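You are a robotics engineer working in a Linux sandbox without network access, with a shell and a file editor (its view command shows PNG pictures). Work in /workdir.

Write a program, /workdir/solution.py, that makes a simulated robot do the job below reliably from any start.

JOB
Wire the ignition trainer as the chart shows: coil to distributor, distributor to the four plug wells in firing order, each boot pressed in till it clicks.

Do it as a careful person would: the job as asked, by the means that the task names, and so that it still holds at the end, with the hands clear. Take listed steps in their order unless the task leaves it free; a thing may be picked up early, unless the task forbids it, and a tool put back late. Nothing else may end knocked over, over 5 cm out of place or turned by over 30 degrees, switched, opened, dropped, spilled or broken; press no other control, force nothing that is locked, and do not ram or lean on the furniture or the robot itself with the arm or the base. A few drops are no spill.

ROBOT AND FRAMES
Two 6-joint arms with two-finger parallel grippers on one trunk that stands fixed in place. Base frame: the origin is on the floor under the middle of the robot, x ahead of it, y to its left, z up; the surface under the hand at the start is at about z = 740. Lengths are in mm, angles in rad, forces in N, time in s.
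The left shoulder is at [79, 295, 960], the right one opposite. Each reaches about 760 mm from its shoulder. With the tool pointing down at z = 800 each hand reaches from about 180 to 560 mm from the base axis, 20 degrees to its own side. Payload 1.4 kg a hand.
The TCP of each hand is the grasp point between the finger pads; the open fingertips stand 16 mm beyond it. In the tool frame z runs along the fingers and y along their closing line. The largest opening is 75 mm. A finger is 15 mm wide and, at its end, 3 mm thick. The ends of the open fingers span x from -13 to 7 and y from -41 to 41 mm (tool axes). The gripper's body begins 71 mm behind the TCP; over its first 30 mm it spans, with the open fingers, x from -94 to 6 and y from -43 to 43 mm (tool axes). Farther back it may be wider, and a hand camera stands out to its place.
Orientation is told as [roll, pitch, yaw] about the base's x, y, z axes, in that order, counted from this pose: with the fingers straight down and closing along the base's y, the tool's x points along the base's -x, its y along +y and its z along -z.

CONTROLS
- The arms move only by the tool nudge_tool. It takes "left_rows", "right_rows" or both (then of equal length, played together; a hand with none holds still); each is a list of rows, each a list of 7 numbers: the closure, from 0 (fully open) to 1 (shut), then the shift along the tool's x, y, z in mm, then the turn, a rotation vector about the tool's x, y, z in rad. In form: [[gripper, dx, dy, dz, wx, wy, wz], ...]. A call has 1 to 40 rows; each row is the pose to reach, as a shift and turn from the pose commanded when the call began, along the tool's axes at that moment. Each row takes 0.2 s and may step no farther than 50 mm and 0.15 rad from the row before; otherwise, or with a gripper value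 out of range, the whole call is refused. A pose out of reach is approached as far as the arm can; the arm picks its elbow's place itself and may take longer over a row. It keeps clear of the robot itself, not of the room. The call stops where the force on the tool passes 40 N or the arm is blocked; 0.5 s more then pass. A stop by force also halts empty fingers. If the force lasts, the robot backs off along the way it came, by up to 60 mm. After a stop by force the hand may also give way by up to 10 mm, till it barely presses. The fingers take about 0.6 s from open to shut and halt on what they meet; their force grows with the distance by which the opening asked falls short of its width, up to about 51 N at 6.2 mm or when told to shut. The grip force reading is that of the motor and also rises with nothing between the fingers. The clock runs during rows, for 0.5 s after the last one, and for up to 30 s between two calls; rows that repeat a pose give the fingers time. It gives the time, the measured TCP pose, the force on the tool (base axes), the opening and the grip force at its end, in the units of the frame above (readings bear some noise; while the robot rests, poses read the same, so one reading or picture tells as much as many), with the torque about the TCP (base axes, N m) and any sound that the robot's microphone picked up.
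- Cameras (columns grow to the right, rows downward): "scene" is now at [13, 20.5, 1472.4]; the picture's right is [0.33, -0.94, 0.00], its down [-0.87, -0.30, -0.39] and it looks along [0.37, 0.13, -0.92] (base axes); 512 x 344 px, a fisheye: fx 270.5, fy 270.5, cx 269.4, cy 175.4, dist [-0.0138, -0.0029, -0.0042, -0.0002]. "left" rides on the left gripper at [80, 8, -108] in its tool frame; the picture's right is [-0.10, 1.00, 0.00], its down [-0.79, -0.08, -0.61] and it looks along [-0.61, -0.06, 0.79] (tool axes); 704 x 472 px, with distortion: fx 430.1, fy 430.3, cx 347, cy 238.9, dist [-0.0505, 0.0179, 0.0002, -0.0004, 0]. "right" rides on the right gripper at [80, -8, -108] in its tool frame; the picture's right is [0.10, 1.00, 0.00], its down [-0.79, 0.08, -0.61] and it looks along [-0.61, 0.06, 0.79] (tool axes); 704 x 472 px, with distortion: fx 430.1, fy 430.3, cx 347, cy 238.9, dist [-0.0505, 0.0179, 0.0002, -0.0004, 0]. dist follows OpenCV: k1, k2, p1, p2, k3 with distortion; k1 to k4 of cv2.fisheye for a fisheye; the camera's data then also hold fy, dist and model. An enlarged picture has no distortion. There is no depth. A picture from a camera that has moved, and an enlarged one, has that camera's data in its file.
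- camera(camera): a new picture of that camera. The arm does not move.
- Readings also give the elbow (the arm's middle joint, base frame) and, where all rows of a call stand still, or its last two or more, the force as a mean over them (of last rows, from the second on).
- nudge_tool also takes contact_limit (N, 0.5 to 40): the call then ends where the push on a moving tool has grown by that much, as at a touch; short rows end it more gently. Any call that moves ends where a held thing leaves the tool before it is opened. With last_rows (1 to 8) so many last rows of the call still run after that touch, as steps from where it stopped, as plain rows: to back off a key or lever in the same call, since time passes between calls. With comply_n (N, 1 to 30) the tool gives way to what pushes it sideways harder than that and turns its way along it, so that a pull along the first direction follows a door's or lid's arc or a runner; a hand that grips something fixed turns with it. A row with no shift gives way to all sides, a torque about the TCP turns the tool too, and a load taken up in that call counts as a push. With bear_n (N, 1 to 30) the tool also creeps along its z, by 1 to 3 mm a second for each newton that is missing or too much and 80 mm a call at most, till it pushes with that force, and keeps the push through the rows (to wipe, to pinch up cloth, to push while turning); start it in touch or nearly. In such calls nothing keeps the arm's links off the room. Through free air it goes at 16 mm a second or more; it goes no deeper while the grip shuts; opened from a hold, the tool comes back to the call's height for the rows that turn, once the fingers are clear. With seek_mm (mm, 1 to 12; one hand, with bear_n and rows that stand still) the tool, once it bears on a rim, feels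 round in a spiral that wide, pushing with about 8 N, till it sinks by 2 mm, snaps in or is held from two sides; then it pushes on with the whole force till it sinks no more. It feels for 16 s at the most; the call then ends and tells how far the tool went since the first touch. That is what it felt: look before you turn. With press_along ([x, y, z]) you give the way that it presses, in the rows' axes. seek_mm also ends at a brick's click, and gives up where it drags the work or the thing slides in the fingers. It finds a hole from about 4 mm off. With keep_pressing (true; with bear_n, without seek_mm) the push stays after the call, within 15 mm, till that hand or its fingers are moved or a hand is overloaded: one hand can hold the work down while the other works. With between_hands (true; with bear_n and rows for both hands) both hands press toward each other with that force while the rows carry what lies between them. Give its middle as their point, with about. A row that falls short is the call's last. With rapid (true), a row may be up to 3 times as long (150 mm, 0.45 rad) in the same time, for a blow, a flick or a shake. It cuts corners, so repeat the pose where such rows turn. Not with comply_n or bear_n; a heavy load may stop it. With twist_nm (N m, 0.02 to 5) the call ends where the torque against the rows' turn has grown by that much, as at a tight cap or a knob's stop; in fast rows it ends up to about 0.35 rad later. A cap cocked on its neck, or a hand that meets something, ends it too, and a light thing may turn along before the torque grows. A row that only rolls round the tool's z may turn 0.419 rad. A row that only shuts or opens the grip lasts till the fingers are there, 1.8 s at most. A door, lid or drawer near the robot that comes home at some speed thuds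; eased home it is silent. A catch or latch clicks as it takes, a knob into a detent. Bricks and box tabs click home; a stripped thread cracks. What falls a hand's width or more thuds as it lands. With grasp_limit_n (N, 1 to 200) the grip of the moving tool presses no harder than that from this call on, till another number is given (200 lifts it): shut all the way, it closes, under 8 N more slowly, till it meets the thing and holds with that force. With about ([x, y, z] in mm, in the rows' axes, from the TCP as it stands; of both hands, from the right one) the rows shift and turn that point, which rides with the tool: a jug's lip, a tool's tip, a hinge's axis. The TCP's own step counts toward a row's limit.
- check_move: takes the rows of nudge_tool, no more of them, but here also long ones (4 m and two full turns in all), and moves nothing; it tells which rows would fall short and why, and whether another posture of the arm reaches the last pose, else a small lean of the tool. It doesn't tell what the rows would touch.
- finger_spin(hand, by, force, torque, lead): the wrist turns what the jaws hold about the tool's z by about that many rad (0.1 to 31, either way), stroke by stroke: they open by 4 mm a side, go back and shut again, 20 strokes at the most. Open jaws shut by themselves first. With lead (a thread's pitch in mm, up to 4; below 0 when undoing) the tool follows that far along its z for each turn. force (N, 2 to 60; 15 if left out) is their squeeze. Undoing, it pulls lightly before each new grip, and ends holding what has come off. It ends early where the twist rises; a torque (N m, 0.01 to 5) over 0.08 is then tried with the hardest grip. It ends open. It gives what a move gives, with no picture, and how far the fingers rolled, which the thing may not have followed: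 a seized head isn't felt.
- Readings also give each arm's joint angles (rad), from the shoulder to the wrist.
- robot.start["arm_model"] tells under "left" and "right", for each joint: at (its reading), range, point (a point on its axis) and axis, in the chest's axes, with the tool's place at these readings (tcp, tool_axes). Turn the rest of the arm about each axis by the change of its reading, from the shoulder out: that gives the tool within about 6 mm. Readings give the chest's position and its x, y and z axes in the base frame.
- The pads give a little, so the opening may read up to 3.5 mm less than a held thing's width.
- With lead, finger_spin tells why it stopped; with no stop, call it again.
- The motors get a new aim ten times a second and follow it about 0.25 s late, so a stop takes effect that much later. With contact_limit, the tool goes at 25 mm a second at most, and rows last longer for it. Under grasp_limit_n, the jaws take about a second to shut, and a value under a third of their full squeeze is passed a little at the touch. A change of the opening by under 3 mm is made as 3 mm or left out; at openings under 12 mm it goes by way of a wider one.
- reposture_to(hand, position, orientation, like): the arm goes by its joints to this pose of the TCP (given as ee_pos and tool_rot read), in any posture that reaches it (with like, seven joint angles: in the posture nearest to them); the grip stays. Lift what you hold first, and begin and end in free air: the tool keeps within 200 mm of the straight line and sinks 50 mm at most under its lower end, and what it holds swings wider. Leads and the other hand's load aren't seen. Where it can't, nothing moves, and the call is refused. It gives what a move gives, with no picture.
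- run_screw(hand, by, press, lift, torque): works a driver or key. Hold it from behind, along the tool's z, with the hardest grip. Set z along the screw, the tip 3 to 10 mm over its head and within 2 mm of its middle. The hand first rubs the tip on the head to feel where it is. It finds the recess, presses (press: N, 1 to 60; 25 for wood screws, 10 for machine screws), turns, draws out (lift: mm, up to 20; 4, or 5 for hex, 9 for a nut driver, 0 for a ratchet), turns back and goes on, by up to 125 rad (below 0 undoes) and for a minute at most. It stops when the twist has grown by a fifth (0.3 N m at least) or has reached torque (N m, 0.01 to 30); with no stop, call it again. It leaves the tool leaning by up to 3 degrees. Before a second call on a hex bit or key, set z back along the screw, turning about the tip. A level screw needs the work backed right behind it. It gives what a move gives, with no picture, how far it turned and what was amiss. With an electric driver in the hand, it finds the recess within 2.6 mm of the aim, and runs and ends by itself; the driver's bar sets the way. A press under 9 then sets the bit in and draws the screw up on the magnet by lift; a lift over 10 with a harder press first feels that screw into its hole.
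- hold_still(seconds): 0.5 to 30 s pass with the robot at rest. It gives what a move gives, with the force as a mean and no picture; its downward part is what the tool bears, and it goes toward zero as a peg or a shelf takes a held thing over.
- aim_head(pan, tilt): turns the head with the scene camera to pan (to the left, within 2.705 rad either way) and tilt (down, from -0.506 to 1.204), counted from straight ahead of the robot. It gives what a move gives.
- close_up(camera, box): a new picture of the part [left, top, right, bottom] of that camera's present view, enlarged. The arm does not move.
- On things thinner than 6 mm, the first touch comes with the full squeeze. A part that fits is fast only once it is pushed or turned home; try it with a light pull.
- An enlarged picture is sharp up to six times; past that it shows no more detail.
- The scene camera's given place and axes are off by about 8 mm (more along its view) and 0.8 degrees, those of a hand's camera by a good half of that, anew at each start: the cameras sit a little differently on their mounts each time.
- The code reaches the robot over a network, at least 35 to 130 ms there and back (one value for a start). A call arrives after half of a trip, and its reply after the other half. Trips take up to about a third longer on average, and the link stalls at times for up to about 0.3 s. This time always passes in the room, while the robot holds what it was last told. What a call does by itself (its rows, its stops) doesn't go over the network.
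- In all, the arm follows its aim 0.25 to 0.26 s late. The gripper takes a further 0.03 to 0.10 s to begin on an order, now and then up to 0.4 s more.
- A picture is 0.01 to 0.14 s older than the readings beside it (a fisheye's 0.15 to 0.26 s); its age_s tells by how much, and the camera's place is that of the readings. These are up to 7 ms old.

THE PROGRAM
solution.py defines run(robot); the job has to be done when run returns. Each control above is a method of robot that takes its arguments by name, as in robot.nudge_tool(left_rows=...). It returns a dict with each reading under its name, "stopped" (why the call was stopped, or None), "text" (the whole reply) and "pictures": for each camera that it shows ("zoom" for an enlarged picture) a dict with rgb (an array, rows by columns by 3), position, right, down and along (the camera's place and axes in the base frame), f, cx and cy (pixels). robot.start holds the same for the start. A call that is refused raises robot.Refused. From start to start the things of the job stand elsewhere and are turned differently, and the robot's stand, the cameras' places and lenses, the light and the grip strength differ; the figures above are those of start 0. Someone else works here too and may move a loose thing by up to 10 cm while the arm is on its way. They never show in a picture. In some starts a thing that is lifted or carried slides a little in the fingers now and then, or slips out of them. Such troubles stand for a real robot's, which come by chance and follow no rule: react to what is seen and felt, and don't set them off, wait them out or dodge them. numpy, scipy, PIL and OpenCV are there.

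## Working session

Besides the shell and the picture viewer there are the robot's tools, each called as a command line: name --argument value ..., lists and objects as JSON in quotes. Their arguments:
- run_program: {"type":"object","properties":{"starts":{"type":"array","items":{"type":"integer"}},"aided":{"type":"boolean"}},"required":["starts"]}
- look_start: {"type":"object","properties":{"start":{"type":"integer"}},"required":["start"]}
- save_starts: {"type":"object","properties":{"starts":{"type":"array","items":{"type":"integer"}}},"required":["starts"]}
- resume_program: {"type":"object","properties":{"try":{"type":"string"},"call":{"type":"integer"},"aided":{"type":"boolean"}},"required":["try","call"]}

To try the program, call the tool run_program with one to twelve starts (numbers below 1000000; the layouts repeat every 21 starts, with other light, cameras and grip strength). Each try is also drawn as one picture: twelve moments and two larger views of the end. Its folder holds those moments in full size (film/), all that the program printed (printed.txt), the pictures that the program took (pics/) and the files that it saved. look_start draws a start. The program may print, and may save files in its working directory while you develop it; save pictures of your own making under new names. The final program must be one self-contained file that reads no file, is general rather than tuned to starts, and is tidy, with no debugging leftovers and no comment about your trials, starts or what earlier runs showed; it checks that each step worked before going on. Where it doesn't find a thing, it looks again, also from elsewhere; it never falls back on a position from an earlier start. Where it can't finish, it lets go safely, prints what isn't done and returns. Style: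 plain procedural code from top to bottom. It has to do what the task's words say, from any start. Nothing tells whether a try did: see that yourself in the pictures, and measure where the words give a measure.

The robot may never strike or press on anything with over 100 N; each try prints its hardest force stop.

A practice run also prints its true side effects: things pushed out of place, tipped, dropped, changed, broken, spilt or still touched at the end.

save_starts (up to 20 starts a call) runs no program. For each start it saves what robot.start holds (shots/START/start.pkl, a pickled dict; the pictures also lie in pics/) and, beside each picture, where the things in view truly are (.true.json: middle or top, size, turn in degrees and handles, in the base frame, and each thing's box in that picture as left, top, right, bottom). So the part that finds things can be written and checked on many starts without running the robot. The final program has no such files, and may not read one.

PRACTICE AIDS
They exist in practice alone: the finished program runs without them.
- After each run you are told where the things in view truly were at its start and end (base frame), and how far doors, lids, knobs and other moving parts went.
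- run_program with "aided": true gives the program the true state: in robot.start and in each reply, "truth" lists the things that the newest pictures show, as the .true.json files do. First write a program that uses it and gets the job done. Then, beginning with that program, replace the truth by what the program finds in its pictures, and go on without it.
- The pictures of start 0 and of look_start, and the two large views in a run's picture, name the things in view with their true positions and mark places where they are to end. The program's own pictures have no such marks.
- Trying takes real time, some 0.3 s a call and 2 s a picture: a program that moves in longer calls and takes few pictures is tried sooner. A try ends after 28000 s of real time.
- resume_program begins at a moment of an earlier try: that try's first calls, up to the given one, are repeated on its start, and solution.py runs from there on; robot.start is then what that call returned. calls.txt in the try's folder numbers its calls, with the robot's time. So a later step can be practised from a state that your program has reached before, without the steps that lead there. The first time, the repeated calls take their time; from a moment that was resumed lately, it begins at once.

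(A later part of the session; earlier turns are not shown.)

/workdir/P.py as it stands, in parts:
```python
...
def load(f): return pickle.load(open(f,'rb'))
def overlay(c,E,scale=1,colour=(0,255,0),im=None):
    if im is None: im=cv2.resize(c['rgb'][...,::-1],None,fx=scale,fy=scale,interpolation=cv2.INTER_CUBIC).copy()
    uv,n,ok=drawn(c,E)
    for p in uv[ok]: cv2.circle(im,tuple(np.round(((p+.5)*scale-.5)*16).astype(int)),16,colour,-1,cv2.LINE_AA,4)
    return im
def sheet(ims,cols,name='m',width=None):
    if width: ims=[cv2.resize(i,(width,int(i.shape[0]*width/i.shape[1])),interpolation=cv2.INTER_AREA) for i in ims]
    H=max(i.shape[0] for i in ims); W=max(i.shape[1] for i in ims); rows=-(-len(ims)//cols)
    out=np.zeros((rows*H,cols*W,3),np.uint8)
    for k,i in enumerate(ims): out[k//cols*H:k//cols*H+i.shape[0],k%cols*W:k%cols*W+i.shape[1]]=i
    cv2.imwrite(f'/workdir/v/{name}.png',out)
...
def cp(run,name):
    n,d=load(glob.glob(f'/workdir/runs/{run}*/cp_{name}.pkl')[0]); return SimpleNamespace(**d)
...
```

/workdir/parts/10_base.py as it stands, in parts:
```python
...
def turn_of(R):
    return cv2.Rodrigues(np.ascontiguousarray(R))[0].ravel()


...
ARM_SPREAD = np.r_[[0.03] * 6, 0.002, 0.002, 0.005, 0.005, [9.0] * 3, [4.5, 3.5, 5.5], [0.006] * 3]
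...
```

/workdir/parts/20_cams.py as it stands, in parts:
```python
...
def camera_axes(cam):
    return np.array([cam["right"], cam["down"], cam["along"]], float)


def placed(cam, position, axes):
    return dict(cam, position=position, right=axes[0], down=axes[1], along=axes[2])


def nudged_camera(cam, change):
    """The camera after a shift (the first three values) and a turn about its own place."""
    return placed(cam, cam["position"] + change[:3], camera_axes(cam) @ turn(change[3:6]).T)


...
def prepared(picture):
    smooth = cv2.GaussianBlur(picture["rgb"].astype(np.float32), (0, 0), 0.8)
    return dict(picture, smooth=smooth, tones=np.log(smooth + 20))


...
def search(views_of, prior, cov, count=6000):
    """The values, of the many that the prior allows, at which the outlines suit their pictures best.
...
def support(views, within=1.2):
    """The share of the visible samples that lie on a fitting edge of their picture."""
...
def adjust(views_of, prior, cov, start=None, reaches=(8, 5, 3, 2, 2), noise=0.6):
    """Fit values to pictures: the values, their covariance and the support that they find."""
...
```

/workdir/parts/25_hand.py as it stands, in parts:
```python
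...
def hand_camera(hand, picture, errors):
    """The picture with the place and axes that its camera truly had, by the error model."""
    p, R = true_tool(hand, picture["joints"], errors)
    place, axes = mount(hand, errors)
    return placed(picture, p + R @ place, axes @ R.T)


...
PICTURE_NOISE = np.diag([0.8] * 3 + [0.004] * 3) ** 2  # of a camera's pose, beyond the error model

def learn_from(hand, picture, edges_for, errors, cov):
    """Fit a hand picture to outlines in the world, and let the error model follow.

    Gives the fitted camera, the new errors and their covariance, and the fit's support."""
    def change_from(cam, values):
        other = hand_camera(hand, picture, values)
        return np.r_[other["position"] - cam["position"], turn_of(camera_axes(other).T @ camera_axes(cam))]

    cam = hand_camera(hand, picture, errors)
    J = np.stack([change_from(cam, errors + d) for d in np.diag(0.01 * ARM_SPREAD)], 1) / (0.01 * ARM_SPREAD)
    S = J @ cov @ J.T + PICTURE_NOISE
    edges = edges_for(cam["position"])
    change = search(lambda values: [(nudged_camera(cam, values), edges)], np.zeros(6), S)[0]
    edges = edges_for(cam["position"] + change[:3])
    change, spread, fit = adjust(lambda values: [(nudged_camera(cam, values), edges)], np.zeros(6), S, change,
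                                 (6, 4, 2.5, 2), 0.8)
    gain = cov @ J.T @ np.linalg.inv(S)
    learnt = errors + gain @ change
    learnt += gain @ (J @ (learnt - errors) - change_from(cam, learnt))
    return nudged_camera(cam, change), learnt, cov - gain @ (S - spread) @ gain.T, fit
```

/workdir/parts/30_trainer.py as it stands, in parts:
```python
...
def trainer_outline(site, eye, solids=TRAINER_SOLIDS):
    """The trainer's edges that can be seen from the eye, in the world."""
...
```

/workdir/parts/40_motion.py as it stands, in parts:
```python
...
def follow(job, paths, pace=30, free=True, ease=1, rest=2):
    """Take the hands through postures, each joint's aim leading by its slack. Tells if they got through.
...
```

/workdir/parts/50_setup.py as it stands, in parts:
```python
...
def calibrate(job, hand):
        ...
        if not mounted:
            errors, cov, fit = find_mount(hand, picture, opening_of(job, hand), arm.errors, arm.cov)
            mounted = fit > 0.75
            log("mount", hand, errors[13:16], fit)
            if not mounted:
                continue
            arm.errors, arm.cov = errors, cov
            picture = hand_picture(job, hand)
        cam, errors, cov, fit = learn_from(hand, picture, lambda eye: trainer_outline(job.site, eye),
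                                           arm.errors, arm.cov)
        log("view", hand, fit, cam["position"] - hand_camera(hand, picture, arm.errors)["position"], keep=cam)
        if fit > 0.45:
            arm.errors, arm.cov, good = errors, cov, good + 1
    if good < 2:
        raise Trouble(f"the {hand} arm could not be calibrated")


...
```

```bash
cd /workdir; cat parts/40_motion.py parts/55_look.py
```

```text
# ---------------------------------------------------------------- moving the arms

JOINT_STIFFNESS = np.array([80.0, 80, 80, 10, 10, 10])  # N m per rad
JOINT_PLAY = np.array([6, 11, 9, 10, 8, 6]) / 1000  # lead (rad) at which a joint overcomes its friction
STAND = np.array([(0, 0, 165, 400, 0, 900), (-20, 0, 0, 0, 90, 1500)], float)  # the robot's deck and mast


class Trouble(Exception):
    """A step has not worked."""


def new_arm(reply, hand):
    """What is known of an arm. Its slack is, for each joint, the droop and the play under its aim."""
    q = solve(hand, *read_pose(reply, hand))[0]
    return SimpleNamespace(aim=q, closure=0.0, held=None, errors=np.zeros(19), cov=np.diag(ARM_SPREAD ** 2),
                           slack=np.c_[np.zeros(6), JOINT_PLAY],
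                           slack_cov=np.tile(np.diag([0.005, 0.002]) ** 2, (6, 1, 1)))


def readings(job, hand):
    return solve(hand, *read_pose(job.reply, hand))[0]


def posture(job, hand):
    """The true joint angles."""
    q = readings(job, hand)
    return q + misreading(hand, q, job.arms[hand].errors)


def tool_pose(job, hand):
    return true_tool(hand, readings(job, hand), job.arms[hand].errors)


def opening_of(job, hand):
    return job.reply[hand + "_gripper_width"]


def reach(job, hand, p, R):
    """The true joint angles for tool poses in the world, and their room (rad) to the limits."""
    errors = job.arms[hand].errors
    return solve(hand, p - errors[10:13], R, errors[:6])


def send(job, aims, **options):
    """Play rows of joint aims, as many for each hand. Tells whether they all ran."""
    for first in range(0, len(next(iter(aims.values()))), 40):
        rows = {}
        for hand, all_aims in aims.items():
            arm = job.arms[hand]
            chunk = np.clip(all_aims[first:first + 40], JOINT_LOW + 0.01, JOINT_HIGH - 0.01)
            p0, R0 = chain(hand, arm.aim)[:2]
            rows[hand + "_rows"] = [[arm.closure, *((p - p0) @ R0).tolist(), *turn_of(R0.T @ R).tolist()]
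                                    for p, R in zip(*chain(hand, chunk)[:2])]
            arm.aim = chunk[-1]
        job.reply = job.robot.nudge_tool(**rows, **options)
        job.clicked |= "snap" in job.reply["text"]
        if job.reply["stopped"] or "short by" in job.reply["text"]:
            for hand in aims:
                job.arms[hand].aim = readings(job, hand)
            return False
    return True


def learn_slack(arm, before, aims, after):
    """Follow each joint's droop and play from where it came to rest under the aims."""
    for j in range(6):
        (droop, play), q, last = arm.slack[j], before[j], None
        for aim in aims[:, j]:
            if abs(aim - droop - q) > play - 1e-5:
                last = aim, np.sign(aim - droop - q)
                q = aim - droop - play * last[1]
        arm.slack_cov[j] += np.diag([0.0005 ** 2 + (0.002 * size(after - before)) ** 2, 0.0002 ** 2])
        if last is not None:
            H = np.array([1, last[1]])
            gain = arm.slack_cov[j] @ H / (H @ arm.slack_cov[j] @ H + 0.004 ** 2)
            arm.slack[j] += gain * np.clip(q - after[j], -0.012, 0.012)
            arm.slack_cov[j] -= np.outer(gain, H @ arm.slack_cov[j])
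    arm.slack[:, 1] = np.clip(arm.slack[:, 1], 0.3 * JOINT_PLAY, 2.2 * JOINT_PLAY)


def rows_between(hand, a, b, pace):
    p, R = chain(hand, np.linspace(a, b, 5))[:2]
    swing = max(size(turn_of(R[k].T @ R[k + 1])) for k in range(4))
    return 4 * max(size(np.diff(p, axis=0)).max() / pace, swing / min(0.09, pace / 250))


def follow(job, paths, pace=30, free=True, ease=1, rest=2):
    """Take the hands through postures, each joint's aim leading by its slack. Tells if they got through.

    pace is in mm a row, and it is reached and left over ease rows."""
    lengths = {}
    for hand, path in paths.items():
        path = np.vstack([posture(job, hand), path])
        steps = [rows_between(hand, a, b, pace) + 1e-6 for a, b in itertools.pairwise(path)]
        lengths[hand] = path, np.r_[0, np.cumsum(steps)]
    count = int(np.ceil(max(along[-1] for _, along in lengths.values())))
    shares = np.r_[0, np.cumsum(np.convolve(np.ones(count), np.hanning(ease + 2)[1:-1]))]
    aims, before = {}, {hand: readings(job, hand) for hand in paths}
    for hand, (path, along) in lengths.items():
        arm, at = job.arms[hand], along[-1] * shares / shares[-1]
        rows = np.stack([np.interp(at, along, joint) for joint in path.T], 1)
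        rows = np.array([q - misreading(hand, q - misreading(hand, q, arm.errors), arm.errors) for q in rows])
        lead = arm.slack[:, 1] * np.clip(np.diff(rows, axis=0) / np.diff(shares / shares[-1])[:, None] / 0.0012, -1, 1)
        lead = np.vstack([lead] + [lead[-1]] * rest + [0 * lead[-1]])
        aims[hand] = np.vstack([rows[1:]] + [rows[-1]] * (rest + 1)) + arm.slack[:, 0] + lead
    done = send(job, aims)
    if done and free:
        for hand in paths:
            learn_slack(job.arms[hand], before[hand], aims[hand], readings(job, hand))
    return done


def straight(job, hand, p, R, start=None):
    """Postures along a straight line to a tool pose, and their least room."""
    p0, R0 = start or tool_pose(job, hand)
    swing = turn_of(R @ R0.T)
    share = np.linspace(0, 1, 2 + int(size(p - p0) / 15 + size(swing) / 0.1))[1:]
    q, room = reach(job, hand, p0 + share[:, None] * (p - p0), about(unit(swing), share * size(swing)) @ R0)
    return q, room.min()


def glide(job, hand, p, R, pace=20, free=True):
    path, room = straight(job, hand, p, R)
    return room > 0 and follow(job, {hand: path}, pace, free)


def settle(job, hand, p, R, within=0.8, tries=4):
    """Bring the tool closely to a pose nearby."""
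    for _ in range(tries):
        now, axes = tool_pose(job, hand)
        if size(now - p) < within and size(turn_of(axes.T @ R)) < within / 80:
            break
        glide(job, hand, p, R, 10)
    return size(tool_pose(job, hand)[0] - p)


def set_fingers(job, hand, opening):
    arm = job.arms[hand]
    arm.closure = float(np.clip(1 - opening / 75, 0, 1))
    send(job, {hand: np.array([arm.aim] * 4)})


# ---------------------------------------------------------------- keeping clear

def hand_balls(hand, opening):
    """Balls (x, y, z, radius) that fill the hand, in the tool's frame; the fingers' come first."""
    ridge = [(6.5 - t / 2, t / 2, z, t / 2) for z, t in ((14.5, 3), (4, 5), (-8, 7), (-24, 13), (-40, 19), (-54, 25))]
    slant = [(x + 2, 2, z - 1, 2) for x, _, z in FINGER_SLANT[[0, 2, 3, 4, 5]]] + [(-50, 5, -56, 5)]
    fingers = [(x, s * (y + opening / 2), z, r) for x, y, z, r in ridge + slant for s in (1, -1)]
    body = [(x, y, -86, 20) for x in (-76, -44, -12) for y in (-25, 25)]
    y = 8 * SIDE[hand]
    return np.array(fingers + body + [(-44, 0, -128, 38), (45, y, -110, 10), (84, y, -113, 18)])


def arm_balls(job, hand, q, opening=None):
    """Places and radii of balls that fill the hand, a boot in it and the forearm, at postures q."""
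    arm = job.arms[hand]
    balls = hand_balls(hand, opening_of(job, hand) if opening is None else opening)
    if arm.held:
        balls = np.vstack([balls, [(*arm.held.tip - back * arm.held.axis, r) for back, r in ((5, 5), (22, 9))]])
    p, R, joints, _ = chain(hand, q)
    share = np.linspace(0, 1, 5)[:, None]
    forearm = joints[..., 2:3, :] + share * (joints[..., 3:4, :] - joints[..., 2:3, :])
    places = np.concatenate([p[..., None, :] + balls[:, :3] @ np.swapaxes(R, -1, -2), forearm, joints[..., 4:5, :]], -2)
    return places + arm.errors[10:13], np.r_[balls[:, 3], [38] * 6]


def solids_of(job, wide=False):
    """The trainer with the boots that are in it, and the chart behind it; wide adds the cords' arches."""
    solids = [TRAINER_SOLIDS, [(300, -150, 200, 700, 0, 1015)]]
    for name in job.seated:
        x, y, z = SOCKETS[name]
        solids.append([(x, y, 0, 0, BOOT_RADIUS, z + (50 if "well" in name else 36))])
        if wide:
            solids.append([(0, y, 20, 70, 30, 985)])
    return np.vstack(solids)


def room_around(job, hand, q, opening=None, wide=False):
    """How far (mm) the arm stays from the table, and from all else, at postures q."""
    places, radii = arm_balls(job, hand, q, opening)
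    others, other_radii = arm_balls(job, OTHER[hand], posture(job, OTHER[hand]))
    big = other_radii > 4
    gaps = [gap_to(STAND, places), (size(places[..., None, :] - others[big]) - other_radii[big]).min(-1) - 12]
    if job.site:
        gaps.append(gap_to(solids_of(job, wide), to_trainer(job.site, places)))
    return (places[..., 2] - radii).min(-1) - TABLE, (np.min(gaps, 0) - radii).min(-1)


def travel(job, hand, p, R, pace=36):
    """Take the hand to a pose by a way that keeps clear, over and around what is between."""
    start, (goal, room) = posture(job, hand), reach(job, hand, p, R)
    if room < 0:
        raise Trouble(f"a pose is out of the {hand} arm's reach")
    s, stops = SIDE[hand], [start, goal]
    places = [(at + UP * up - X * back, axes) for at, axes in (tool_pose(job, hand), (p, R))
              for up, back in ((50, 0), (110, 0), (170, 0), (30, 70), (100, 90), (170, 90))]
    places += [(np.array([300, s * y, 980]), tool_axes(0, 0.3)) for y in (150, 300, 450)]
    stops += [q for q, room in (reach(job, hand, *place) for place in places) if room > 0.02]
    costs, share = np.zeros((len(stops), len(stops))), np.linspace(0, 1, 12)[:, None]
    for a, b in itertools.combinations(range(len(stops)), 2):
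        way = stops[a] + share * (stops[b] - stops[a])
        length = 0.25 + size(stops[b] - stops[a])
        table, hard = room_around(job, hand, way)
        soft = np.minimum(room_around(job, hand, way, wide=True)[1], table - 20)
        costs[a, b] = length * (1 + np.mean(np.clip(25 - soft, 0, 60)) / 6 + np.mean(np.clip(20 - hard, 0, 60)) / 2)
        costs[a, b] += 3 * np.clip(6 - min(table[1:].min(), hard[1:].min()), 0, 60)
    before = dijkstra(costs, directed=False, indices=0, return_predecessors=True)[1]
    way = [1]
    while before[way[0]] > 0:
        way.insert(0, before[way[0]])
    if not follow(job, {hand: [stops[k] for k in way]}, pace, ease=12 if job.arms[hand].held else 1):
        raise Trouble(f"the {hand} arm was stopped on its way")


def park(job, hand):
    """Take the hand out to its side, where it hides nothing from the scene camera."""
    travel(job, hand, np.array([170, SIDE[hand] * 580, 990]), tool_axes(SIDE[hand] * 1.0, 0.15))


# ---------------------------------------------------------------- taking pictures

def scene_picture(job, point=None, half=45):
    """The scene camera's picture, whole or enlarged around a point, with the camera's error taken off."""
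    if point is None:
        job.scene = picture = job.robot.camera(camera="scene")["pictures"]["scene"]
    else:
        pixel = project(nudged_camera(job.scene, job.scene_error), point)
        picture = enlarged(job, "scene", job.scene, pixel, (half, half))
    return nudged_camera(prepared(picture), job.scene_error)


def enlarged(job, camera, whole, pixel, half):
    height, width = whole["rgb"].shape[:2]
    middle = np.clip(pixel, half, np.subtract((width, height), half))
    box = [int(round(v)) for v in (*(middle - half), *(middle + half))]
    return job.robot.close_up(camera=camera, box=box)["pictures"]["zoom"]


def hand_picture(job, hand, around=None):
    """A hand camera's picture, whole or enlarged around a point in the tool's frame."""
    arm = job.arms[hand]
    if around is None:
        arm.view = picture = job.robot.camera(camera=hand)["pictures"][hand]
    else:
        picture = enlarged(job, hand, arm.view, project(placed(arm.view, *mount(hand, arm.errors)), around), (105, 70))
    picture = prepared(picture)
    picture["joints"] = joints_at_picture(hand, picture)
    in_tool = placed(picture, *mount(hand, arm.errors))
    picture["hidden"] = blotted(in_tool, finger_bodies(opening_of(job, hand)), 7)
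    return picture


# ---------------------------------------------------------------- finding the leads

FLAT_FROM, FLAT_SIZE = np.array([110.0, 400, TABLE + BOOT_RADIUS]), (392, 1100)  # far left corner; rows, columns


def flat_view(site, cams):
    """Pictures of the scene camera joined into one that looks straight down, a pixel to the mm."""
    eye, (rows, columns) = cams[0]["position"], FLAT_SIZE
    down, right, f = (FLAT_FROM - to_trainer(site, eye)) * (1, 1, -1)
    view = placed({"f": f, "cx": right, "cy": down}, eye, -site.axes.T[[1, 0, 2]])
    points = at_height(view, np.stack(np.meshgrid(np.arange(columns), np.arange(rows)), -1), FLAT_FROM[2])
    rgb, best = np.zeros((rows, columns, 3), np.float32), np.zeros((rows, columns))
    for cam in cams:
        pixels = project(cam, points)
        inside = np.minimum(pixels, np.subtract(cam["rgb"].shape[1::-1], 1) - pixels).min(-1)
        rgb = np.where((inside > best)[..., None], sample(cam["rgb"].astype(np.float32), pixels), rgb)
        best = np.maximum(best, inside)
    table = np.median(rgb[200:][best[200:] > 0], 0)
    rgb[best == 0] = table
    cast = np.log(table + 20)
    return tinted(prepared(dict(view, rgb=rgb.astype(np.uint8))), cast - cast.mean())


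def resting_places(site, cam, pixels):
    """Where things seen at these pixels are, if they lie on the table or on the trainer."""
    heights = np.arange(860, TABLE + BOOT_RADIUS - 1, -3.0)
    places = at_height(cam, pixels[:, None], heights[:, None])
    lands = gap_to(TRAINER_SOLIDS, to_trainer(site, places - BOOT_RADIUS * UP)) < 0
    lands[:, -1] = True
    return places[np.arange(len(pixels)), lands.argmax(1)]


def cord_ends(cam, colour, reach, step):
    """Pixels of dark rubber that have the cord's colour within reach (px)."""
    near = cv2.dilate(cam[colour], np.ones((2 * reach + 1,) * 2, np.uint8))
    return step * np.argwhere(((near > 0.6) & (cam["rubber"] > 0.6))[::step, ::step])[:, ::-1].astype(float)


def loose_boots(site, view):
    """The boots that lie about, the surest first."""
    found, ways = [], np.array([heading(angle) for angle in np.linspace(0, 2 * np.pi, 60, endpoint=False)])
    for kind, colour in (("short", "blue"), ("short", "red"), ("long", "red")):
        pixels = cord_ends(view, colour, 8, 2)
        backs = np.repeat(resting_places(site, view, pixels), len(ways), 0)
        axes = np.tile(ways, (len(pixels), 1))
        likely = np.flatnonzero([sample(view[colour], project(view, (back - 10 * ways)[:, None]))[:, 0] > 0.5
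                                 for back in backs[::len(ways)]])
        for chunk in np.array_split(likely, 1 + len(likely) // 20000) if len(likely) else ():
            tips = backs[chunk] + BOOTS[kind][2] * axes[chunk]
            merit = boot_merit([view], new_boot(kind, colour, tips, axes[chunk]))
            found += [(m, new_boot(kind, colour, *pose)) for m, *pose in zip(merit, tips, axes[chunk]) if m > 0.25]
    boots, taken = [], np.zeros((1, 1, 3))
    for _, boot in sorted(found, key=lambda entry: -entry[0]):
        if np.mean(size(np.linspace(boot.back, boot.tip, 6) - taken).min(0) < 12) < 0.5:
            boots.append(fit_boot([view], boot, np.array([2, 2, 0.1, 0.01, 0.01, 0.07])))
            taken = np.vstack([taken, np.linspace(boots[-1].back, boots[-1].tip, 12)[:, None]])
    return boots


def cord_lengths(view, boots):
    """The shortest ways (mm) from each boot to each other, along cords and under other boots."""
    cord = np.maximum(view["red"], view["blue"])[::2, ::2] > 0.5
    way = ndimage.binary_dilation(cord, iterations=2) | (ndimage.binary_dilation(cord, iterations=14)
                                                         & (view["rubber"][::2, ::2] > 0.5))
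    index, a = np.arange(cord.size).reshape(cord.shape), np.argwhere(way[2:-2, 2:-2]) + 2
    steps = np.array([(0, 1), (1, 0), (1, 1), (1, -1), (1, 2), (1, -2), (2, 1), (2, -1)])
    a, b = tuple(np.tile(a, (len(steps), 1)).T), tuple((a + steps[:, None]).reshape(-1, 2).T)
    costs = 2 * np.hypot(*np.subtract(a, b)) * np.where(cord[a] & cord[b], 1, 1.2)
    graph = coo_matrix((costs, (index[a], index[b])), (cord.size,) * 2)
    pixels = project(view, [boot.back - 10 * boot.axis for boot in boots]) / 2
    nodes = index[tuple(np.clip(np.round(pixels[:, ::-1]).astype(int), 0, np.subtract(cord.shape, 1)).T)]
    return dijkstra(graph, directed=False, indices=nodes)[:, nodes] / 1.025 + 11


def ends_of(lead):
    """The colour of a lead, and the kinds of its two boots."""
    return ("blue", "short", "short") if lead == "coil lead" else ("red", "short", "long")


def sort_out(view, boots, leads):
    """Give each boot its odds of belonging to each of the leads, by the lengths of the cords between."""
    lengths, choices = cord_lengths(view, boots), []
    for lead in leads:
        colour, *kinds = ends_of(lead)
        first, second = ([k for k, boot in enumerate(boots) if (boot.colour, boot.kind) == (colour, kind)]
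                         for kind in kinds)
        options = [(boots[a].merit * boots[b].merit / (1 + ((lengths[a, b] - LEADS[lead][0]) / 14) ** 4), a, b)
                   for a in first for b in second if a != b]
        options += [(0.01 * boots[a].merit, a) for a in first + second]
        choices.append(sorted(options, reverse=True)[:9] + [(0.003,)])
    odds, total = np.zeros((len(boots), len(leads))), 0
    for choice in itertools.product(*choices):
        used = [k for option in choice for k in option[1:]]
        if len(set(used)) == len(used):
            weight = np.prod([option[0] for option in choice])
            total += weight
            for column, option in enumerate(choice):
                odds[list(option[1:]), column] += weight
    for boot, row in zip(boots, odds / total):
        boot.odds = dict(zip(leads, row))


def survey(job, leads):
    """A flat view of the table with the hands out of the way, and the loose boots in it."""
    for hand in SIDE:
        park(job, hand)
    scene_picture(job)
    view = flat_view(job.site, [scene_picture(job, to_world(job.site, (-130, y, 745)), 62)
                                for y in (230, -10, -250, -500)])
    boots = [boot for boot in loose_boots(job.site, view) if boot.merit > 0.3]
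    if boots:
        sort_out(view, boots, leads)
    log("survey", [f"{b.kind[0]}{b.merit:.1f}:{max(b.odds,key=b.odds.get)[-1]}{max(b.odds.values()):.1f}" for b in boots], keep=view)
    return view, boots
```

```bash
cd /workdir; cat parts/60_take.py parts/70_plug.py devlog.py t5.py t6.py P.py kv.py rr.sh build.sh; cat s16.py
```

```text
# ---------------------------------------------------------------- taking a boot

GRIP_SLANT = 1.05  # between the fingers and the boot, whose tip then is in the hand camera's view
GRIP_BACK = {"short": 30.0, "long": 39.0}  # from the tip to where the fingers hold it
GRIP_DEPTH = 6.0  # of the boot's axis beyond the TCP
STAND_OFF = 65.0


def grip_pose(boot, approach, slant):
    """The tool's pose on a boot, for one or many directions (square to the boot) from which it comes."""
    z = np.cos(slant) * boot.axis + np.sin(slant) * approach
    x = np.sin(slant) * boot.axis - np.cos(slant) * approach
    return boot.tip - GRIP_BACK[boot.kind] * boot.axis - GRIP_DEPTH * z, np.stack([x, np.cross(z, x), z], -1)


def plan_grip(job, hand, boot, liked):
    """The cost, approach and slant of the best way to take a boot, near the approach that is liked."""
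    swings, plans = np.linspace(-np.pi, np.pi, 36, endpoint=False), []
    approaches = about(boot.axis, swings) @ across(liked, boot.axis)
    for slant in GRIP_SLANT + np.array([0, -0.12, 0.12]):
        p, R = grip_pose(boot, approaches, slant)
        q, room = reach(job, hand, p - np.array([0, 0.5, 1])[:, None, None] * STAND_OFF * R[..., 2], R[None])
        table, other = room_around(job, hand, q, 36)
        room, table, other = room.min(0), table.min(0), other.min(0)
        costs = (0.5 * np.abs(swings) + 2 * abs(slant - GRIP_SLANT) + 8 * np.clip(0.15 - room, 0, 1)
                 + 0.4 * np.clip(-table, 0, 99) + 0.05 * np.clip(10 - other, 0, 99))
        costs[(room < 0.03) | (table < -7) | (other < -5)] = np.inf
        plans.append((costs.min(), approaches[costs.argmin()], slant))
    return min(plans, key=lambda plan: plan[0])


def boot_picture(job, hand):
    return tinted(hand_camera(hand, hand_picture(job, hand), job.arms[hand].errors))


def close_on(job, hand, boot, approach, slant):
    """Go in from the stand-off and shut the fingers on the boot."""
    p, R = grip_pose(boot, across(approach, boot.axis), slant)
    settle(job, hand, p - 26 * R[:, 2], R, 1.5, 2)
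    glide(job, hand, p, R, 8, free=False)
    at, axes = tool_pose(job, hand)
    log("at grip", (at - p) @ R, turn_of(R.T @ axes))
    set_fingers(job, hand, 0)
    log("opening", opening_of(job, hand), job.reply[hand + "_finger_force"])
    if not 6 < opening_of(job, hand) < 19:
        set_fingers(job, hand, 36)
        glide(job, hand, p - STAND_OFF * R[:, 2], R)
        raise Trouble(f"the {hand} hand has missed a boot")
    tip, axis = (boot.tip - at) @ axes, boot.axis @ axes
    job.arms[hand].held = new_boot(boot.kind, boot.colour, tip * (1, 0, 1), unit(axis * (1, 0, 1)))


def take_lying(job, hand, boot):
    _, approach, slant = plan_grip(job, hand, boot, -UP)
    p, R = grip_pose(boot, approach, slant)
    set_fingers(job, hand, 36)
    travel(job, hand, p - STAND_OFF * R[:, 2], R)
    cam = boot_picture(job, hand)
    seen = fit_boot([cam], boot, np.array([6, 6, 3, 0.04, 0.04, 0.08]))
    log("lying", hand, seen.merit, seen.tip - boot.tip, seen.axis, boot.axis, keep=(cam, seen))
    if seen.merit < 0.4:
        raise Trouble("a boot is no longer where it was")
    close_on(job, hand, seen, approach, slant)
    at, axes = tool_pose(job, hand)
    glide(job, hand, at + 50 * UP, axes)


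# ---------------------------------------------------------------- holding a lead up

HOIST_PITCH = 0.45  # by which the held boot points down
# How the free boot hangs then. For a cord's length: how far its back is beside and below the held
# boot's back, and how it leans.
HANGING = np.array([(240, 190, 127, 0.5), (280, 187, 186, 0.3), (370, 175, 286, 0.12), (490, 155, 419, 0.03),
                    (590, 140, 520, 0.0)])


def held_boot(job, hand):
    """The boot that a hand holds, in the world."""
    (p, R), held = tool_pose(job, hand), job.arms[hand].held
    return new_boot(held.kind, held.colour, p + R @ held.tip, R @ held.axis)


def holding_axes(held, axis, approach):
    """The tool's axes at which the held boot has this axis, the fingers coming along approach."""
    inward = across(UP, held.axis)
    return (np.stack(np.broadcast_arrays(axis, approach, np.cross(axis, approach)), -1)
            @ np.array([held.axis, inward, np.cross(held.axis, inward)]))


def hoist(job, hand, length, place, pace=24):
    """Hold the lead so that the back of its free boot hangs at the place. Gives that boot's axis."""
    held, s, plans = job.arms[hand].held, SIDE[hand], []
    aside, below, lean = (np.interp(length, HANGING[:, 0], column) for column in HANGING.T[1:])
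    for bearing in np.arange(0.3, 2.0, 0.2):
        outward, swings = heading(s * bearing), np.arange(0, 2.5, 0.15)
        axis = np.cos(HOIST_PITCH) * outward - np.sin(HOIST_PITCH) * UP
        R = holding_axes(held, axis, about(axis, -s * swings) @ across(-UP, axis))
        p = place + aside * outward + below * UP - R @ held.back
        q, room = reach(job, hand, p, R)
        costs = (abs(bearing - 1.4) + 0.3 * swings + 6 * np.clip(0.25 - room, 0, 9)
                 + 0.03 * np.clip(40 - np.minimum(*room_around(job, hand, q)), 0, 999))
        plans.append((costs.min(), p[costs.argmin()], R[costs.argmin()], outward))
    _, p, R, outward = min(plans, key=lambda plan: plan[0])
    log("hoist", _, p, outward, R[:, 2])
    travel(job, hand, p, R, pace)
    return -np.sin(lean) * outward - np.cos(lean) * UP


def spot_boot(cam, expected, spread):
    """The boot in a hand picture that is most like the expected one, within about spread (mm) of it."""
    depth, dice = (expected.back - cam["position"]) @ cam["along"], np.random.default_rng(0)
    pixels = cord_ends(cam, expected.colour, int(9 * cam["f"] / depth), 3)
    pixels = pixels[size(pixels - project(cam, expected.back)) < 1.2 * spread * cam["f"] / depth]
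    if not len(pixels):
        return None
    sights = ray(cam, pixels[dice.integers(len(pixels), size=30000)])
    ranges = size(expected.back - cam["position"]) + spread * dice.uniform(-1, 1, (len(sights), 1))
    axes = unit(expected.axis + 0.25 * dice.standard_normal(sights.shape))
    tips = cam["position"] + ranges * sights + BOOTS[expected.kind][2] * axes
    best = boot_merit([cam], new_boot(expected.kind, expected.colour, tips, axes)).argmax()
    sideways = across(axes[best], sights[best])
    axis = unit(sideways + sights[best] * (expected.axis @ sights[best]) / size(np.cross(expected.axis, sights[best])))
    boot = fit_boot([cam], new_boot(expected.kind, expected.colour, tips[best], axis), np.r_[[8.0] * 3, [0.1] * 3])
    log("spot", boot.merit, boot.back - expected.back, boot.axis, keep=(cam, boot))
    return boot if boot.merit > 0.45 else None


def look_at(job, hand, point, azimuth, distance):
    """Bring the hand to where its camera sees the point from the side, from near this azimuth."""
    options = [(abs(swing) + abs(tilt - 0.95), tool_axes(azimuth + swing, tilt))
               for swing in np.arange(-0.6, 0.61, 0.15) for tilt in (0.5, 0.75, 0.95)]
    costs, R = (np.array(part) for part in zip(*options))
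    p = point - R @ (mount(hand, job.arms[hand].errors)[0] + distance * unit([-0.45, 0, 0.89]))
    q, room = reach(job, hand, p, R)
    costs += 10 * np.clip(0.12 - room, 0, 9) + 0.05 * np.clip(30 - np.minimum(*room_around(job, hand, q)), 0, 999)
    travel(job, hand, p[costs.argmin()], R[costs.argmin()])


def take_hanging(job, hand, boot):
    """Take a boot that hangs in the air, and that the hand's camera has just found from afar."""
    far_sight = boot.tip - hand_camera(hand, {"joints": readings(job, hand)}, job.arms[hand].errors)["position"]
    far_plane = unit(np.cross(boot.axis, far_sight))
    _, approach, slant = plan_grip(job, hand, boot, heading(-0.8 * SIDE[hand]))
    p, R = grip_pose(boot, approach, slant)
    travel(job, hand, p - STAND_OFF * R[:, 2], R)
    calm = 0
    for _ in range(12):
        cam = boot_picture(job, hand)
        seen = spot_boot(cam, boot, 45)
        moved = size(seen.tip - boot.tip) if seen else 99
        calm, boot = calm + 1 if moved < 2.5 else 0, seen or boot
        log("hanging", moved, job.reply["time"])
        if calm == 2:
            break
        job.reply = job.robot.hold_still(seconds=0.5 if moved < 2.5 or _ == 0 else min(2 + moved / 2, 12))
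    else:
        raise Trouble("a hanging boot was not found at rest")
    near_plane = unit(np.cross(boot.axis, boot.tip - cam["position"]))
    axis = unit(np.linalg.solve(np.eye(3) + 30 * (np.outer(far_plane, far_plane) + np.outer(near_plane, near_plane)), boot.axis))
    boot = fit_boot([cam], moved_boot(boot, np.r_[0, 0, 0, np.cross(boot.axis, axis)]), np.r_[[2.0] * 3, [0.01] * 3])
    log("final", boot.merit, boot.back, boot.axis)
    close_on(job, hand, boot, approach, slant)


# ---------------------------------------------------------------- plugging in

# For each socket, in the trainer's frame: the azimuth from which the hand gets at it between the
# other boots, and from how far (mm) it comes in that way.
WAYS_IN = {"coil": (-0.7, 0), "centre": (0.8, 0), "tower 1": (-0.45, 25), "tower 3": (-0.5, 40),
           "tower 4": (-0.7, 95), "tower 2": (0.65, 130),
           "well 1": (0.9, 25), "well 2": (0.9, 70), "well 3": (0.7, 40), "well 4": (0.5, 40)}
HOVER = 9.0


def mouth_of(job, socket):
    return to_world(job.site, SOCKETS[socket])


def plug_pose(job, hand, socket, up, back=0.0, near=0.0):
    """The tool's pose with the boot upright: above the socket, back along the way in, and toward the robot."""
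    held, way = job.arms[hand].held, heading(WAYS_IN[socket][0] + job.site.yaw)
    R = holding_axes(held, -UP, way)
    return mouth_of(job, socket) + up * UP - back * way - near * job.site.axes[:, 0] - R @ held.tip, R


def carry(job, sockets):
    """Bring a lead that both hands hold, as an arch, to where the ways into its sockets begin."""
    paths = {}
    for hand, socket in sockets.items():
        back = WAYS_IN[socket][1]
        stops = [plug_pose(job, hand, socket, 55, back, max(110 - back, 20)), plug_pose(job, hand, socket, 28, back)]
        log(hand, [reach(job, hand, *stop)[1] for stop in stops])
        paths[hand] = [reach(job, hand, *stop)[0] for stop in stops]
    for k in range(2):
        if not follow(job, {hand: path[k:k + 1] for hand, path in paths.items()}, 20, ease=4):
            raise Trouble("the arms were stopped while carrying a lead")


import sys as _sys, pickle as _pickle, time as _time
_sys.path.insert(0,'/workdir')
np.set_printoptions(precision=2,suppress=True,linewidth=200)
_LOG=open('log.txt','w'); _N=[0]; _JOB=[None]
def _strip(o):
    if isinstance(o,dict): return {k:_strip(v) for k,v in o.items() if k not in('smooth','tones')}
    if isinstance(o,(list,tuple)): return [_strip(v) for v in o]
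    return o
def log(*a,keep=None):
    tag=''
    if keep is not None:
        tag=f'[k{len(_KEPT)}]'; _pickle.dump(_strip(keep),open(f'k{len(_KEPT)}.pkl','wb')); _KEPT.append(0)
    print(f'{_N[0]:4d}',*[round(float(v),2) if isinstance(v,(float,np.floating)) else v for v in a],tag,file=_LOG,flush=True)
_KEPT=[]
class _Spy:
    def __init__(s,r): s._r=r; s.start=r.start; s.Refused=r.Refused
    def __getattr__(s,n):
        def f(**k):
            _N[0]+=1; r=getattr(s._r,n)(**k)
            if 'left_ee_pos' in r:
                ex=[l for l in r['text'].split('\n') if not l.startswith(('left_','right_','chest','head','time','left joints allow','right joints allow'))]
                if ex or r['stopped']: log('  !',n,r['stopped'],ex)
            return r
        return f
def checkpoint(job,name):
    d={k:v for k,v in vars(job).items() if k!='robot'}; _pickle.dump((_N[0],_strip(d)),open(f'cp_{name}.pkl','wb')); log('CHECKPOINT',name)
def restore(robot,path):
    n,d=_pickle.load(open(path,'rb')); _N[0]=n; return SimpleNamespace(robot=robot,**d)
def run(robot):
    import traceback
    try: main(robot)
    except Exception: log(traceback.format_exc()[-900:]); print('EXCEPTION')
def truth(job,pat='boot',cam='scene'):
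    r=job.robot.camera(camera=cam); T=r.get('truth') or []
    T=T.get('things',T) if isinstance(T,dict) else T
    return [t for t in T if pat in t['name']]

def main(robot):
    robot=_Spy(robot); job=restore(robot,'/workdir/runs/018_start0/cp_cal.pkl'); job.reply=robot.start
    for lead in ('coil lead','lead 1','lead 2','lead 3'):
        view,boots=survey(job,list(LEADS)); 
        hand='right' if lead in('lead 1','lead 2') else 'left'
        b=max([b for b in boots if np.isfinite(plan_grip(job,hand,b,-UP)[0]) and b.kind==('short' if hand=='left' else 'long')],key=lambda b:b.odds[lead])
        take_lying(job,hand,b); s=SIDE[hand]
        hoist(job,hand,LEADS[lead][0],np.array([310,250*s,870.])); 
        place=np.array([320,0,870.]); axis=hoist(job,hand,LEADS[lead][0],place)
        o=OTHER[hand]; set_fingers(job,o,60); look_at(job,o,place+25*axis,s*1.65,260)
        job.reply=robot.hold_still(seconds=6)
        h=held_boot(job,hand); T=truth(job); log(lead,'back',h.back,'axis',h.axis,[(t['name'][0],t['centre'],t['tilt']) for t in T if t['centre'][2]>760])
        colour,k1,k2=ends_of(lead); kind=k2 if hand=='left' else k1
        seen=spot_boot(boot_picture(job,o),new_boot(kind,colour,place+BOOTS[kind][2]*axis,axis),80)
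        if seen:
            take_hanging(job,o,seen); log(keep=boot_picture(job,o)); checkpoint(job,'both'+lead[-1])
            set_fingers(job,o,50); job.arms[o].held=None; p,R=tool_pose(job,o); glide(job,o,p-80*R[:,2],R)
        park(job,o)
        p,R=grip_pose(b,-UP,1.05); travel(job,hand,p+150*UP-s*200*Y if 0 else p+40*UP,R); set_fingers(job,hand,40); job.arms[hand].held=None

def main(robot):
    robot=_Spy(robot); job=restore(robot,'/workdir/runs/022_start0/cp_bothd.pkl'); job.reply=robot.start
    carry(job,{'left':'coil','right':'centre'}); checkpoint(job,'ready')
    log(keep=scene_picture(job,mouth_of(job,'centre')+50*UP,70))
    for hand,socket in (('left','coil'),('right','centre')):
        glide(job,hand,*plug_pose(job,hand,socket,HOVER)); job.reply=robot.hold_still(seconds=.5)
        held=job.arms[hand].held; log(opening_of(job,hand),held.tip,held.axis)
        cams=[hand_camera(hand,hand_picture(job,hand,a),job.arms[hand].errors) for a in (None,held.tip)]
        log([t['centre']+[t['tilt']] for t in truth(job) if t['centre'][2]>770],keep=cams+[held_boot(job,hand),trainer_outline(job.site,cams[0]['position'])])
    checkpoint(job,'hover')
"""dev: load all parts into one namespace"""
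import glob,pickle
for _f in sorted(glob.glob('/workdir/parts/[0-9]*.py')): exec(compile(open(_f).read(),_f,'exec'))
np.set_printoptions(precision=2,suppress=True,linewidth=160)
def surveys():
    out={}
    for f in glob.glob('/workdir/runs/*_start*/survey.pkl'): out[int(f.split('start')[1].split('/')[0])]=f
    return dict(sorted(out.items()))
def load(f): return pickle.load(open(f,'rb'))
def overlay(c,E,scale=1,colour=(0,255,0),im=None):
    if im is None: im=cv2.resize(c['rgb'][...,::-1],None,fx=scale,fy=scale,interpolation=cv2.INTER_CUBIC).copy()
    uv,n,ok=drawn(c,E)
    for p in uv[ok]: cv2.circle(im,tuple(np.round(((p+.5)*scale-.5)*16).astype(int)),16,colour,-1,cv2.LINE_AA,4)
    return im
def sheet(ims,cols,name='m',width=None):
    if width: ims=[cv2.resize(i,(width,int(i.shape[0]*width/i.shape[1])),interpolation=cv2.INTER_AREA) for i in ims]
    H=max(i.shape[0] for i in ims); W=max(i.shape[1] for i in ims); rows=-(-len(ims)//cols)
    out=np.zeros((rows*H,cols*W,3),np.uint8)
    for k,i in enumerate(ims): out[k//cols*H:k//cols*H+i.shape[0],k%cols*W:k%cols*W+i.shape[1]]=i
    cv2.imwrite(f'/workdir/v/{name}.png',out)
def label(im,t): cv2.putText(im,str(t),(5,20),0,0.6,(0,255,255),2); return im
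def cp(run,name):
    n,d=load(glob.glob(f'/workdir/runs/{run}*/cp_{name}.pkl')[0]); return SimpleNamespace(**d)
def log(*a,keep=None): print(*a)
from P import *
import sys
run=glob.glob(f'/workdir/runs/{sys.argv[1]}*')[0]; ims=[]
for k in sys.argv[2:]:
    o=load(f'{run}/k{k}.pkl'); o=o if isinstance(o,(list,tuple)) else [o]
    cams=[c for c in o if isinstance(c,dict)]; rest=[c for c in o if not isinstance(c,dict)]
    for c in cams:
        im=c['rgb'][...,::-1].copy()
        for b in rest:
            if isinstance(b,np.ndarray): overlay(c,b,1,(0,255,255),im)
            elif b is not None: overlay(c,boot_outline(b,c['position']),1,(0,255,0),im)
        ims.append(label(im,k))
n=len(ims); sheet(ims,min(n,3) if n!=4 else 2,width=600 if n>2 else 704)
#!/bin/sh
# show log of the newest run(s)
for d in $(ls -d runs/$1*); do echo "== $d"; cut -c1-${2:-200} $d/log.txt; done
#!/bin/sh
# build.sh tail.py : dev build
cat parts/[0-9]*.py devlog.py $1 > solution.py
from P import *
job=cp('024','hover'); ims=[]
for hand,k in (('left',1),('right',2)):
    o=load(f'runs/024_start0/k{k}.pkl'); arm=job.arms[hand]; cams=[placed(prepared(c),*mount(hand,arm.errors)) for c in o[:2]]
    op={'left':16.3,'right':15.3}[hand]
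    for use in (cams[:1],cams[1:],cams):
        b=fit_held(use,arm.held,op,np.array([6,1.5,4,.15,.05])); print(hand,b.tip,np.degrees(np.arctan2(b.axis[0],b.axis[2])).round(1),b.axis[1].round(3),round(b.merit,2),arm.held.tip)
    ims.append(overlay(cams[1],boot_outline(b,cams[1]['position'],9)))
for name,hand,k in (('d','right',7),('1','left',14),('2','left',20),('3','right',26)):
    job=cp('022','both'+name); arm=job.arms[hand]; cam=placed(prepared(load(f'runs/022_start0/k{k}.pkl')),*mount(hand,arm.errors))
    b=fit_held([cam],arm.held,opening_of(job,hand),np.array([6,1.5,4,.15,.05])); print(hand,b.tip,np.degrees(np.arctan2(b.axis[0],b.axis[2])).round(1),b.axis[1].round(3),round(b.merit,2),arm.held.tip)
sheet(ims,2)
```

View /workdir/v/m.png

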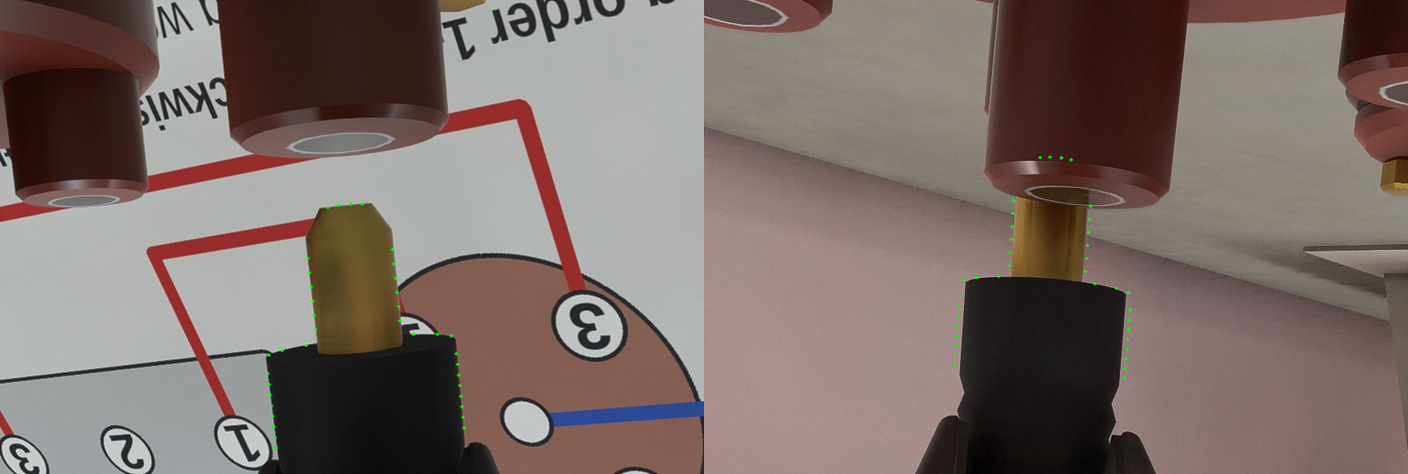

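```bash
cd /workdir; ./rr.sh 024 250; cat dev.py | head -120; ls
```

```text
== runs/024_start0
  64 left [np.float64(0.4252424990692273), np.float64(0.6788178462605804)] 
  64 right [np.float64(1.021569502197938), np.float64(0.7192174468939978)] 
  66 CHECKPOINT ready 
  67 [k0]
  69 16.3 [24.92  0.   24.08] [ 0.87 -0.    0.49] 
  72 [[443.0, 280.0, 870.0, 9], [456.0, 179.0, 885.0, 2]] [k1]
  74 15.3 [25.33 -0.   20.47] [ 0.87 -0.    0.5 ] 
  77 [[443.0, 280.0, 871.0, 9], [455.0, 181.0, 865.0, 2]] [k2]
  77 CHECKPOINT hover 
from lib import *
class Bot:
    def __init__(s,robot):
        s.robot=robot; s.r=robot.start; s.g={h:1-s.r[h+'_gripper_width']/75 if s.r[h+'_finger_force']<5 else 1 for h in SIDE}; s.log=[]
        s.g={h:float(np.clip(v,0,1)) for h,v in s.g.items()}
    def call(s,name,**k):
        r=getattr(s.robot,name)(**k)
        if 'left_ee_pos' in r: s.r=r
        s.log.append((name,k,{a:b for a,b in r.items() if a!='pictures'}))
        return r
    def say(s,h,tag=''):
        r=s.r; ex=[l for l in r['text'].split('\n') if not l.startswith(('left','right','chest','head','time'))]
        print(tag,r['time'],h,r[h+'_ee_pos'],np.round(np.degrees(r[h+'_tool_rot']),1),'F',r[h+'_contact_force'],'w',r[h+'_gripper_width'],r[h+'_finger_force'],r['stopped'],ex)
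    def move(s,h,p,R=None,g=None,step=40,astep=0.12,hold=0,**k):
        p0,Ra=pose(s.r,h)
        if g is not None: s.g[h]=g
        rw=rows(p0,Ra,np.array(p,float),Ra if R is None else R,s.g[h],step,astep)
        rw+=[rw[-1]]*hold
        return s.call('nudge_tool',**{h+'_rows':rw},**k)
    def shift(s,h,d,**k):
        return s.move(h,pose(s.r,h)[0]+d,**k)
    def grip(s,h,g,**k):
        s.g[h]=g; return s.call('nudge_tool',**{h+'_rows':[[g,0,0,0,0,0,0]]*3},**k)
    def pic(s,cam): return s.call('camera',camera=cam)['pictures'][cam]
    def zoom(s,cam,uv,half):
        return s.call('close_up',camera=cam,box=[int(uv[0]-half),int(uv[1]-half),int(uv[0]+half),int(uv[1]+half)])['pictures']['zoom']
    def save(s): pickle.dump(s.log,open('log.pkl','wb'))
def boots(r):
    T=r['truth']; T=T['things'] if isinstance(T,dict) else T
    return [t for t in T if 'boot' in t['name']]
def nearest(r,p):
    return min(boots(r),key=lambda t:np.linalg.norm(np.array(t['centre'])-p))
BAND=np.array([7,10,9,11,10,6])/1000
class Bot2(Bot):
    def __init__(s,robot):
        super().__init__(robot); s.cmd={h:pose(s.r,h) for h in SIDE}
        s.lead={h:np.array([-BAND,BAND]) for h in SIDE}
    def q(s,h): return ik(h,*pose(s.r,h))[0]
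    def play(s,h,poses,step=40,astep=0.12,**k):
        p0,Ra=s.cmd[h]; path=[]; p,R=p0,Ra
        for p1,R1 in poses:
            w=logr(R.T@R1); n=int(max(1,np.ceil(np.linalg.norm(p1-p)/step),np.ceil(np.linalg.norm(w)/astep)))
            path+=[(p+(p1-p)*(i+1)/n,R@rotv(w*(i+1)/n)) for i in range(n)]; p,R=p1,R1
        for i in range(0,len(path),40):
            p0,Ra=s.cmd[h]
            r=s.call('nudge_tool',**{h+'_rows':[[float(s.g[h]),*map(float,Ra.T@(p-p0)),*map(float,logr(Ra.T@R))] for p,R in path[i:i+40]]},**k)
            s.cmd[h]=path[i:i+40][-1]
            if r['stopped']: s.say(h,'STOP'); s.cmd[h]=pose(r,h); break
        return r
    def go(s,h,p,R,g=None,**k):
        if g is not None: s.g[h]=g
        return s.play(h,[(np.array(p,float),R)],**k)
    def fine(s,h,p,R,n=3,tol=0.6,verbose=False):
        qd=ik(h,np.array(p,float),R)[0]; L=s.lead[h]
        for i in range(n):
            q=s.q(h); d=qd-q; e=pose(s.r,h)[0]-p
            if np.linalg.norm(e)<tol and np.abs(d).max()<0.006: break
            mid=L.mean(0); add=np.where(d>0.001,L[1],np.where(d<-0.001,L[0],mid))
            s.play(h,[chain(h,qd+add)[:2]]*3+[chain(h,qd+mid)[:2]])
            q2=s.q(h); got=qd+add-q2
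            for j in range(6):
                if abs(d[j])>0.001:
                    k=int(d[j]>0)
                    L[k,j]+=0.7*(got[j]-L[k,j])
            if verbose: print('  fine',i,np.round(pose(s.r,h)[0]-p,1),np.round((q2-qd)*1000).astype(int),np.round(L*1000).astype(int).tolist())
STIFF=np.array([80,80,80,10,10,10.])
def pushed(h,p,R,F,tip=np.zeros(3)):
    q=ik(h,p,R)[0]; J=jac(h,q); tau=(J[:3].T@F+J[3:].T@np.cross(tip,F))/1000
    return chain(h,q+tau/STIFF)[:2]
P.py
__pycache__
am.py
ba.py
ba2.pkl
ba2.py
ba3.py
build.sh
dev.py
devlog.py
edge.py
g.pkl
kv.py
lib.py
mont.py
parts
pics
rr.sh
runs
s1.py
s10.py
s11.py
s12.py
s13.py
s14.py
s15.py
s16.py
s2.py
s3.py
s4.py
s5.py
s6.py
s7.py
s8.pkl
s8.py
s9.py
sc.py
shots
solution.py
start0
survey_tail.py
t1.py
t2.py
t3.py
t4.py
t5.py
t6.py
tr.py
v
```

```bash
cd /workdir; python - <<'E'
import re
s=open('parts/25_hand.py').read()
a=s.index('def learn_from')
s=s[:a]+'''def learn_from(hand, pictures, edges_for, errors, cov):
    """Fit a hand's pictures from one place to outlines in the world, and let the error model follow.

    Gives the fitted camera, the new errors and their covariance, and the fit's support."""
    def change_from(cam, values):
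        other = hand_camera(hand, pictures[0], values)
        return np.r_[other["position"] - cam["position"], turn_of(camera_axes(other).T @ camera_axes(cam))]

    def views_of(values):
        moved = nudged_camera(cam, values)
        return [(placed(picture, moved["position"], camera_axes(moved)), edges) for picture in pictures]

    cam = hand_camera(hand, pictures[0], errors)
    J = np.stack([change_from(cam, errors + d) for d in np.diag(0.01 * ARM_SPREAD)], 1) / (0.01 * ARM_SPREAD)
    S = J @ cov @ J.T + PICTURE_NOISE
    edges = edges_for(cam["position"])
    change = search(views_of, np.zeros(6), S)[0]
    edges = edges_for(cam["position"] + change[:3])
    change, spread, fit = adjust(views_of, np.zeros(6), S, change, (6, 4, 2.5, 2), 0.8)
    gain = cov @ J.T @ np.linalg.inv(S)
    learnt = errors + gain @ change
    learnt += gain @ (J @ (learnt - errors) - change_from(cam, learnt))
    return nudged_camera(cam, change), learnt, cov - gain @ (S - spread) @ gain.T, fit
'''
open('parts/25_hand.py','w').write(s)
s=open('parts/50_setup.py').read()
s=s.replace('learn_from(hand, picture, lambda','learn_from(hand, [picture], lambda')
open('parts/50_setup.py','w').write(s)
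E
cat > s17.py <<'E'
from P import *
job=cp('024','hover'); ims=[]
for hand,k in (('left',1),('right',2)):
    o=load(f'runs/024_start0/k{k}.pkl'); arm=job.arms[hand]; pics=[prepared(c) for c in o[:2]]
    cam,e,c,fit=learn_from(hand,pics,lambda eye:trainer_outline(job.site,eye),arm.errors,arm.cov)
    print(fit,cam['position']-pics[0]['position'])
    for p in pics:
        p=placed(p,cam['position'],camera_axes(cam)); ims.append(overlay(p,trainer_outline(job.site,cam['position'])))
sheet(ims,2)
E
python s17.py
```

```text
0.600984788337388 [0.45 0.32 0.23]
0.8507947860571442 [ 0.98 -1.87 -2.12]
```

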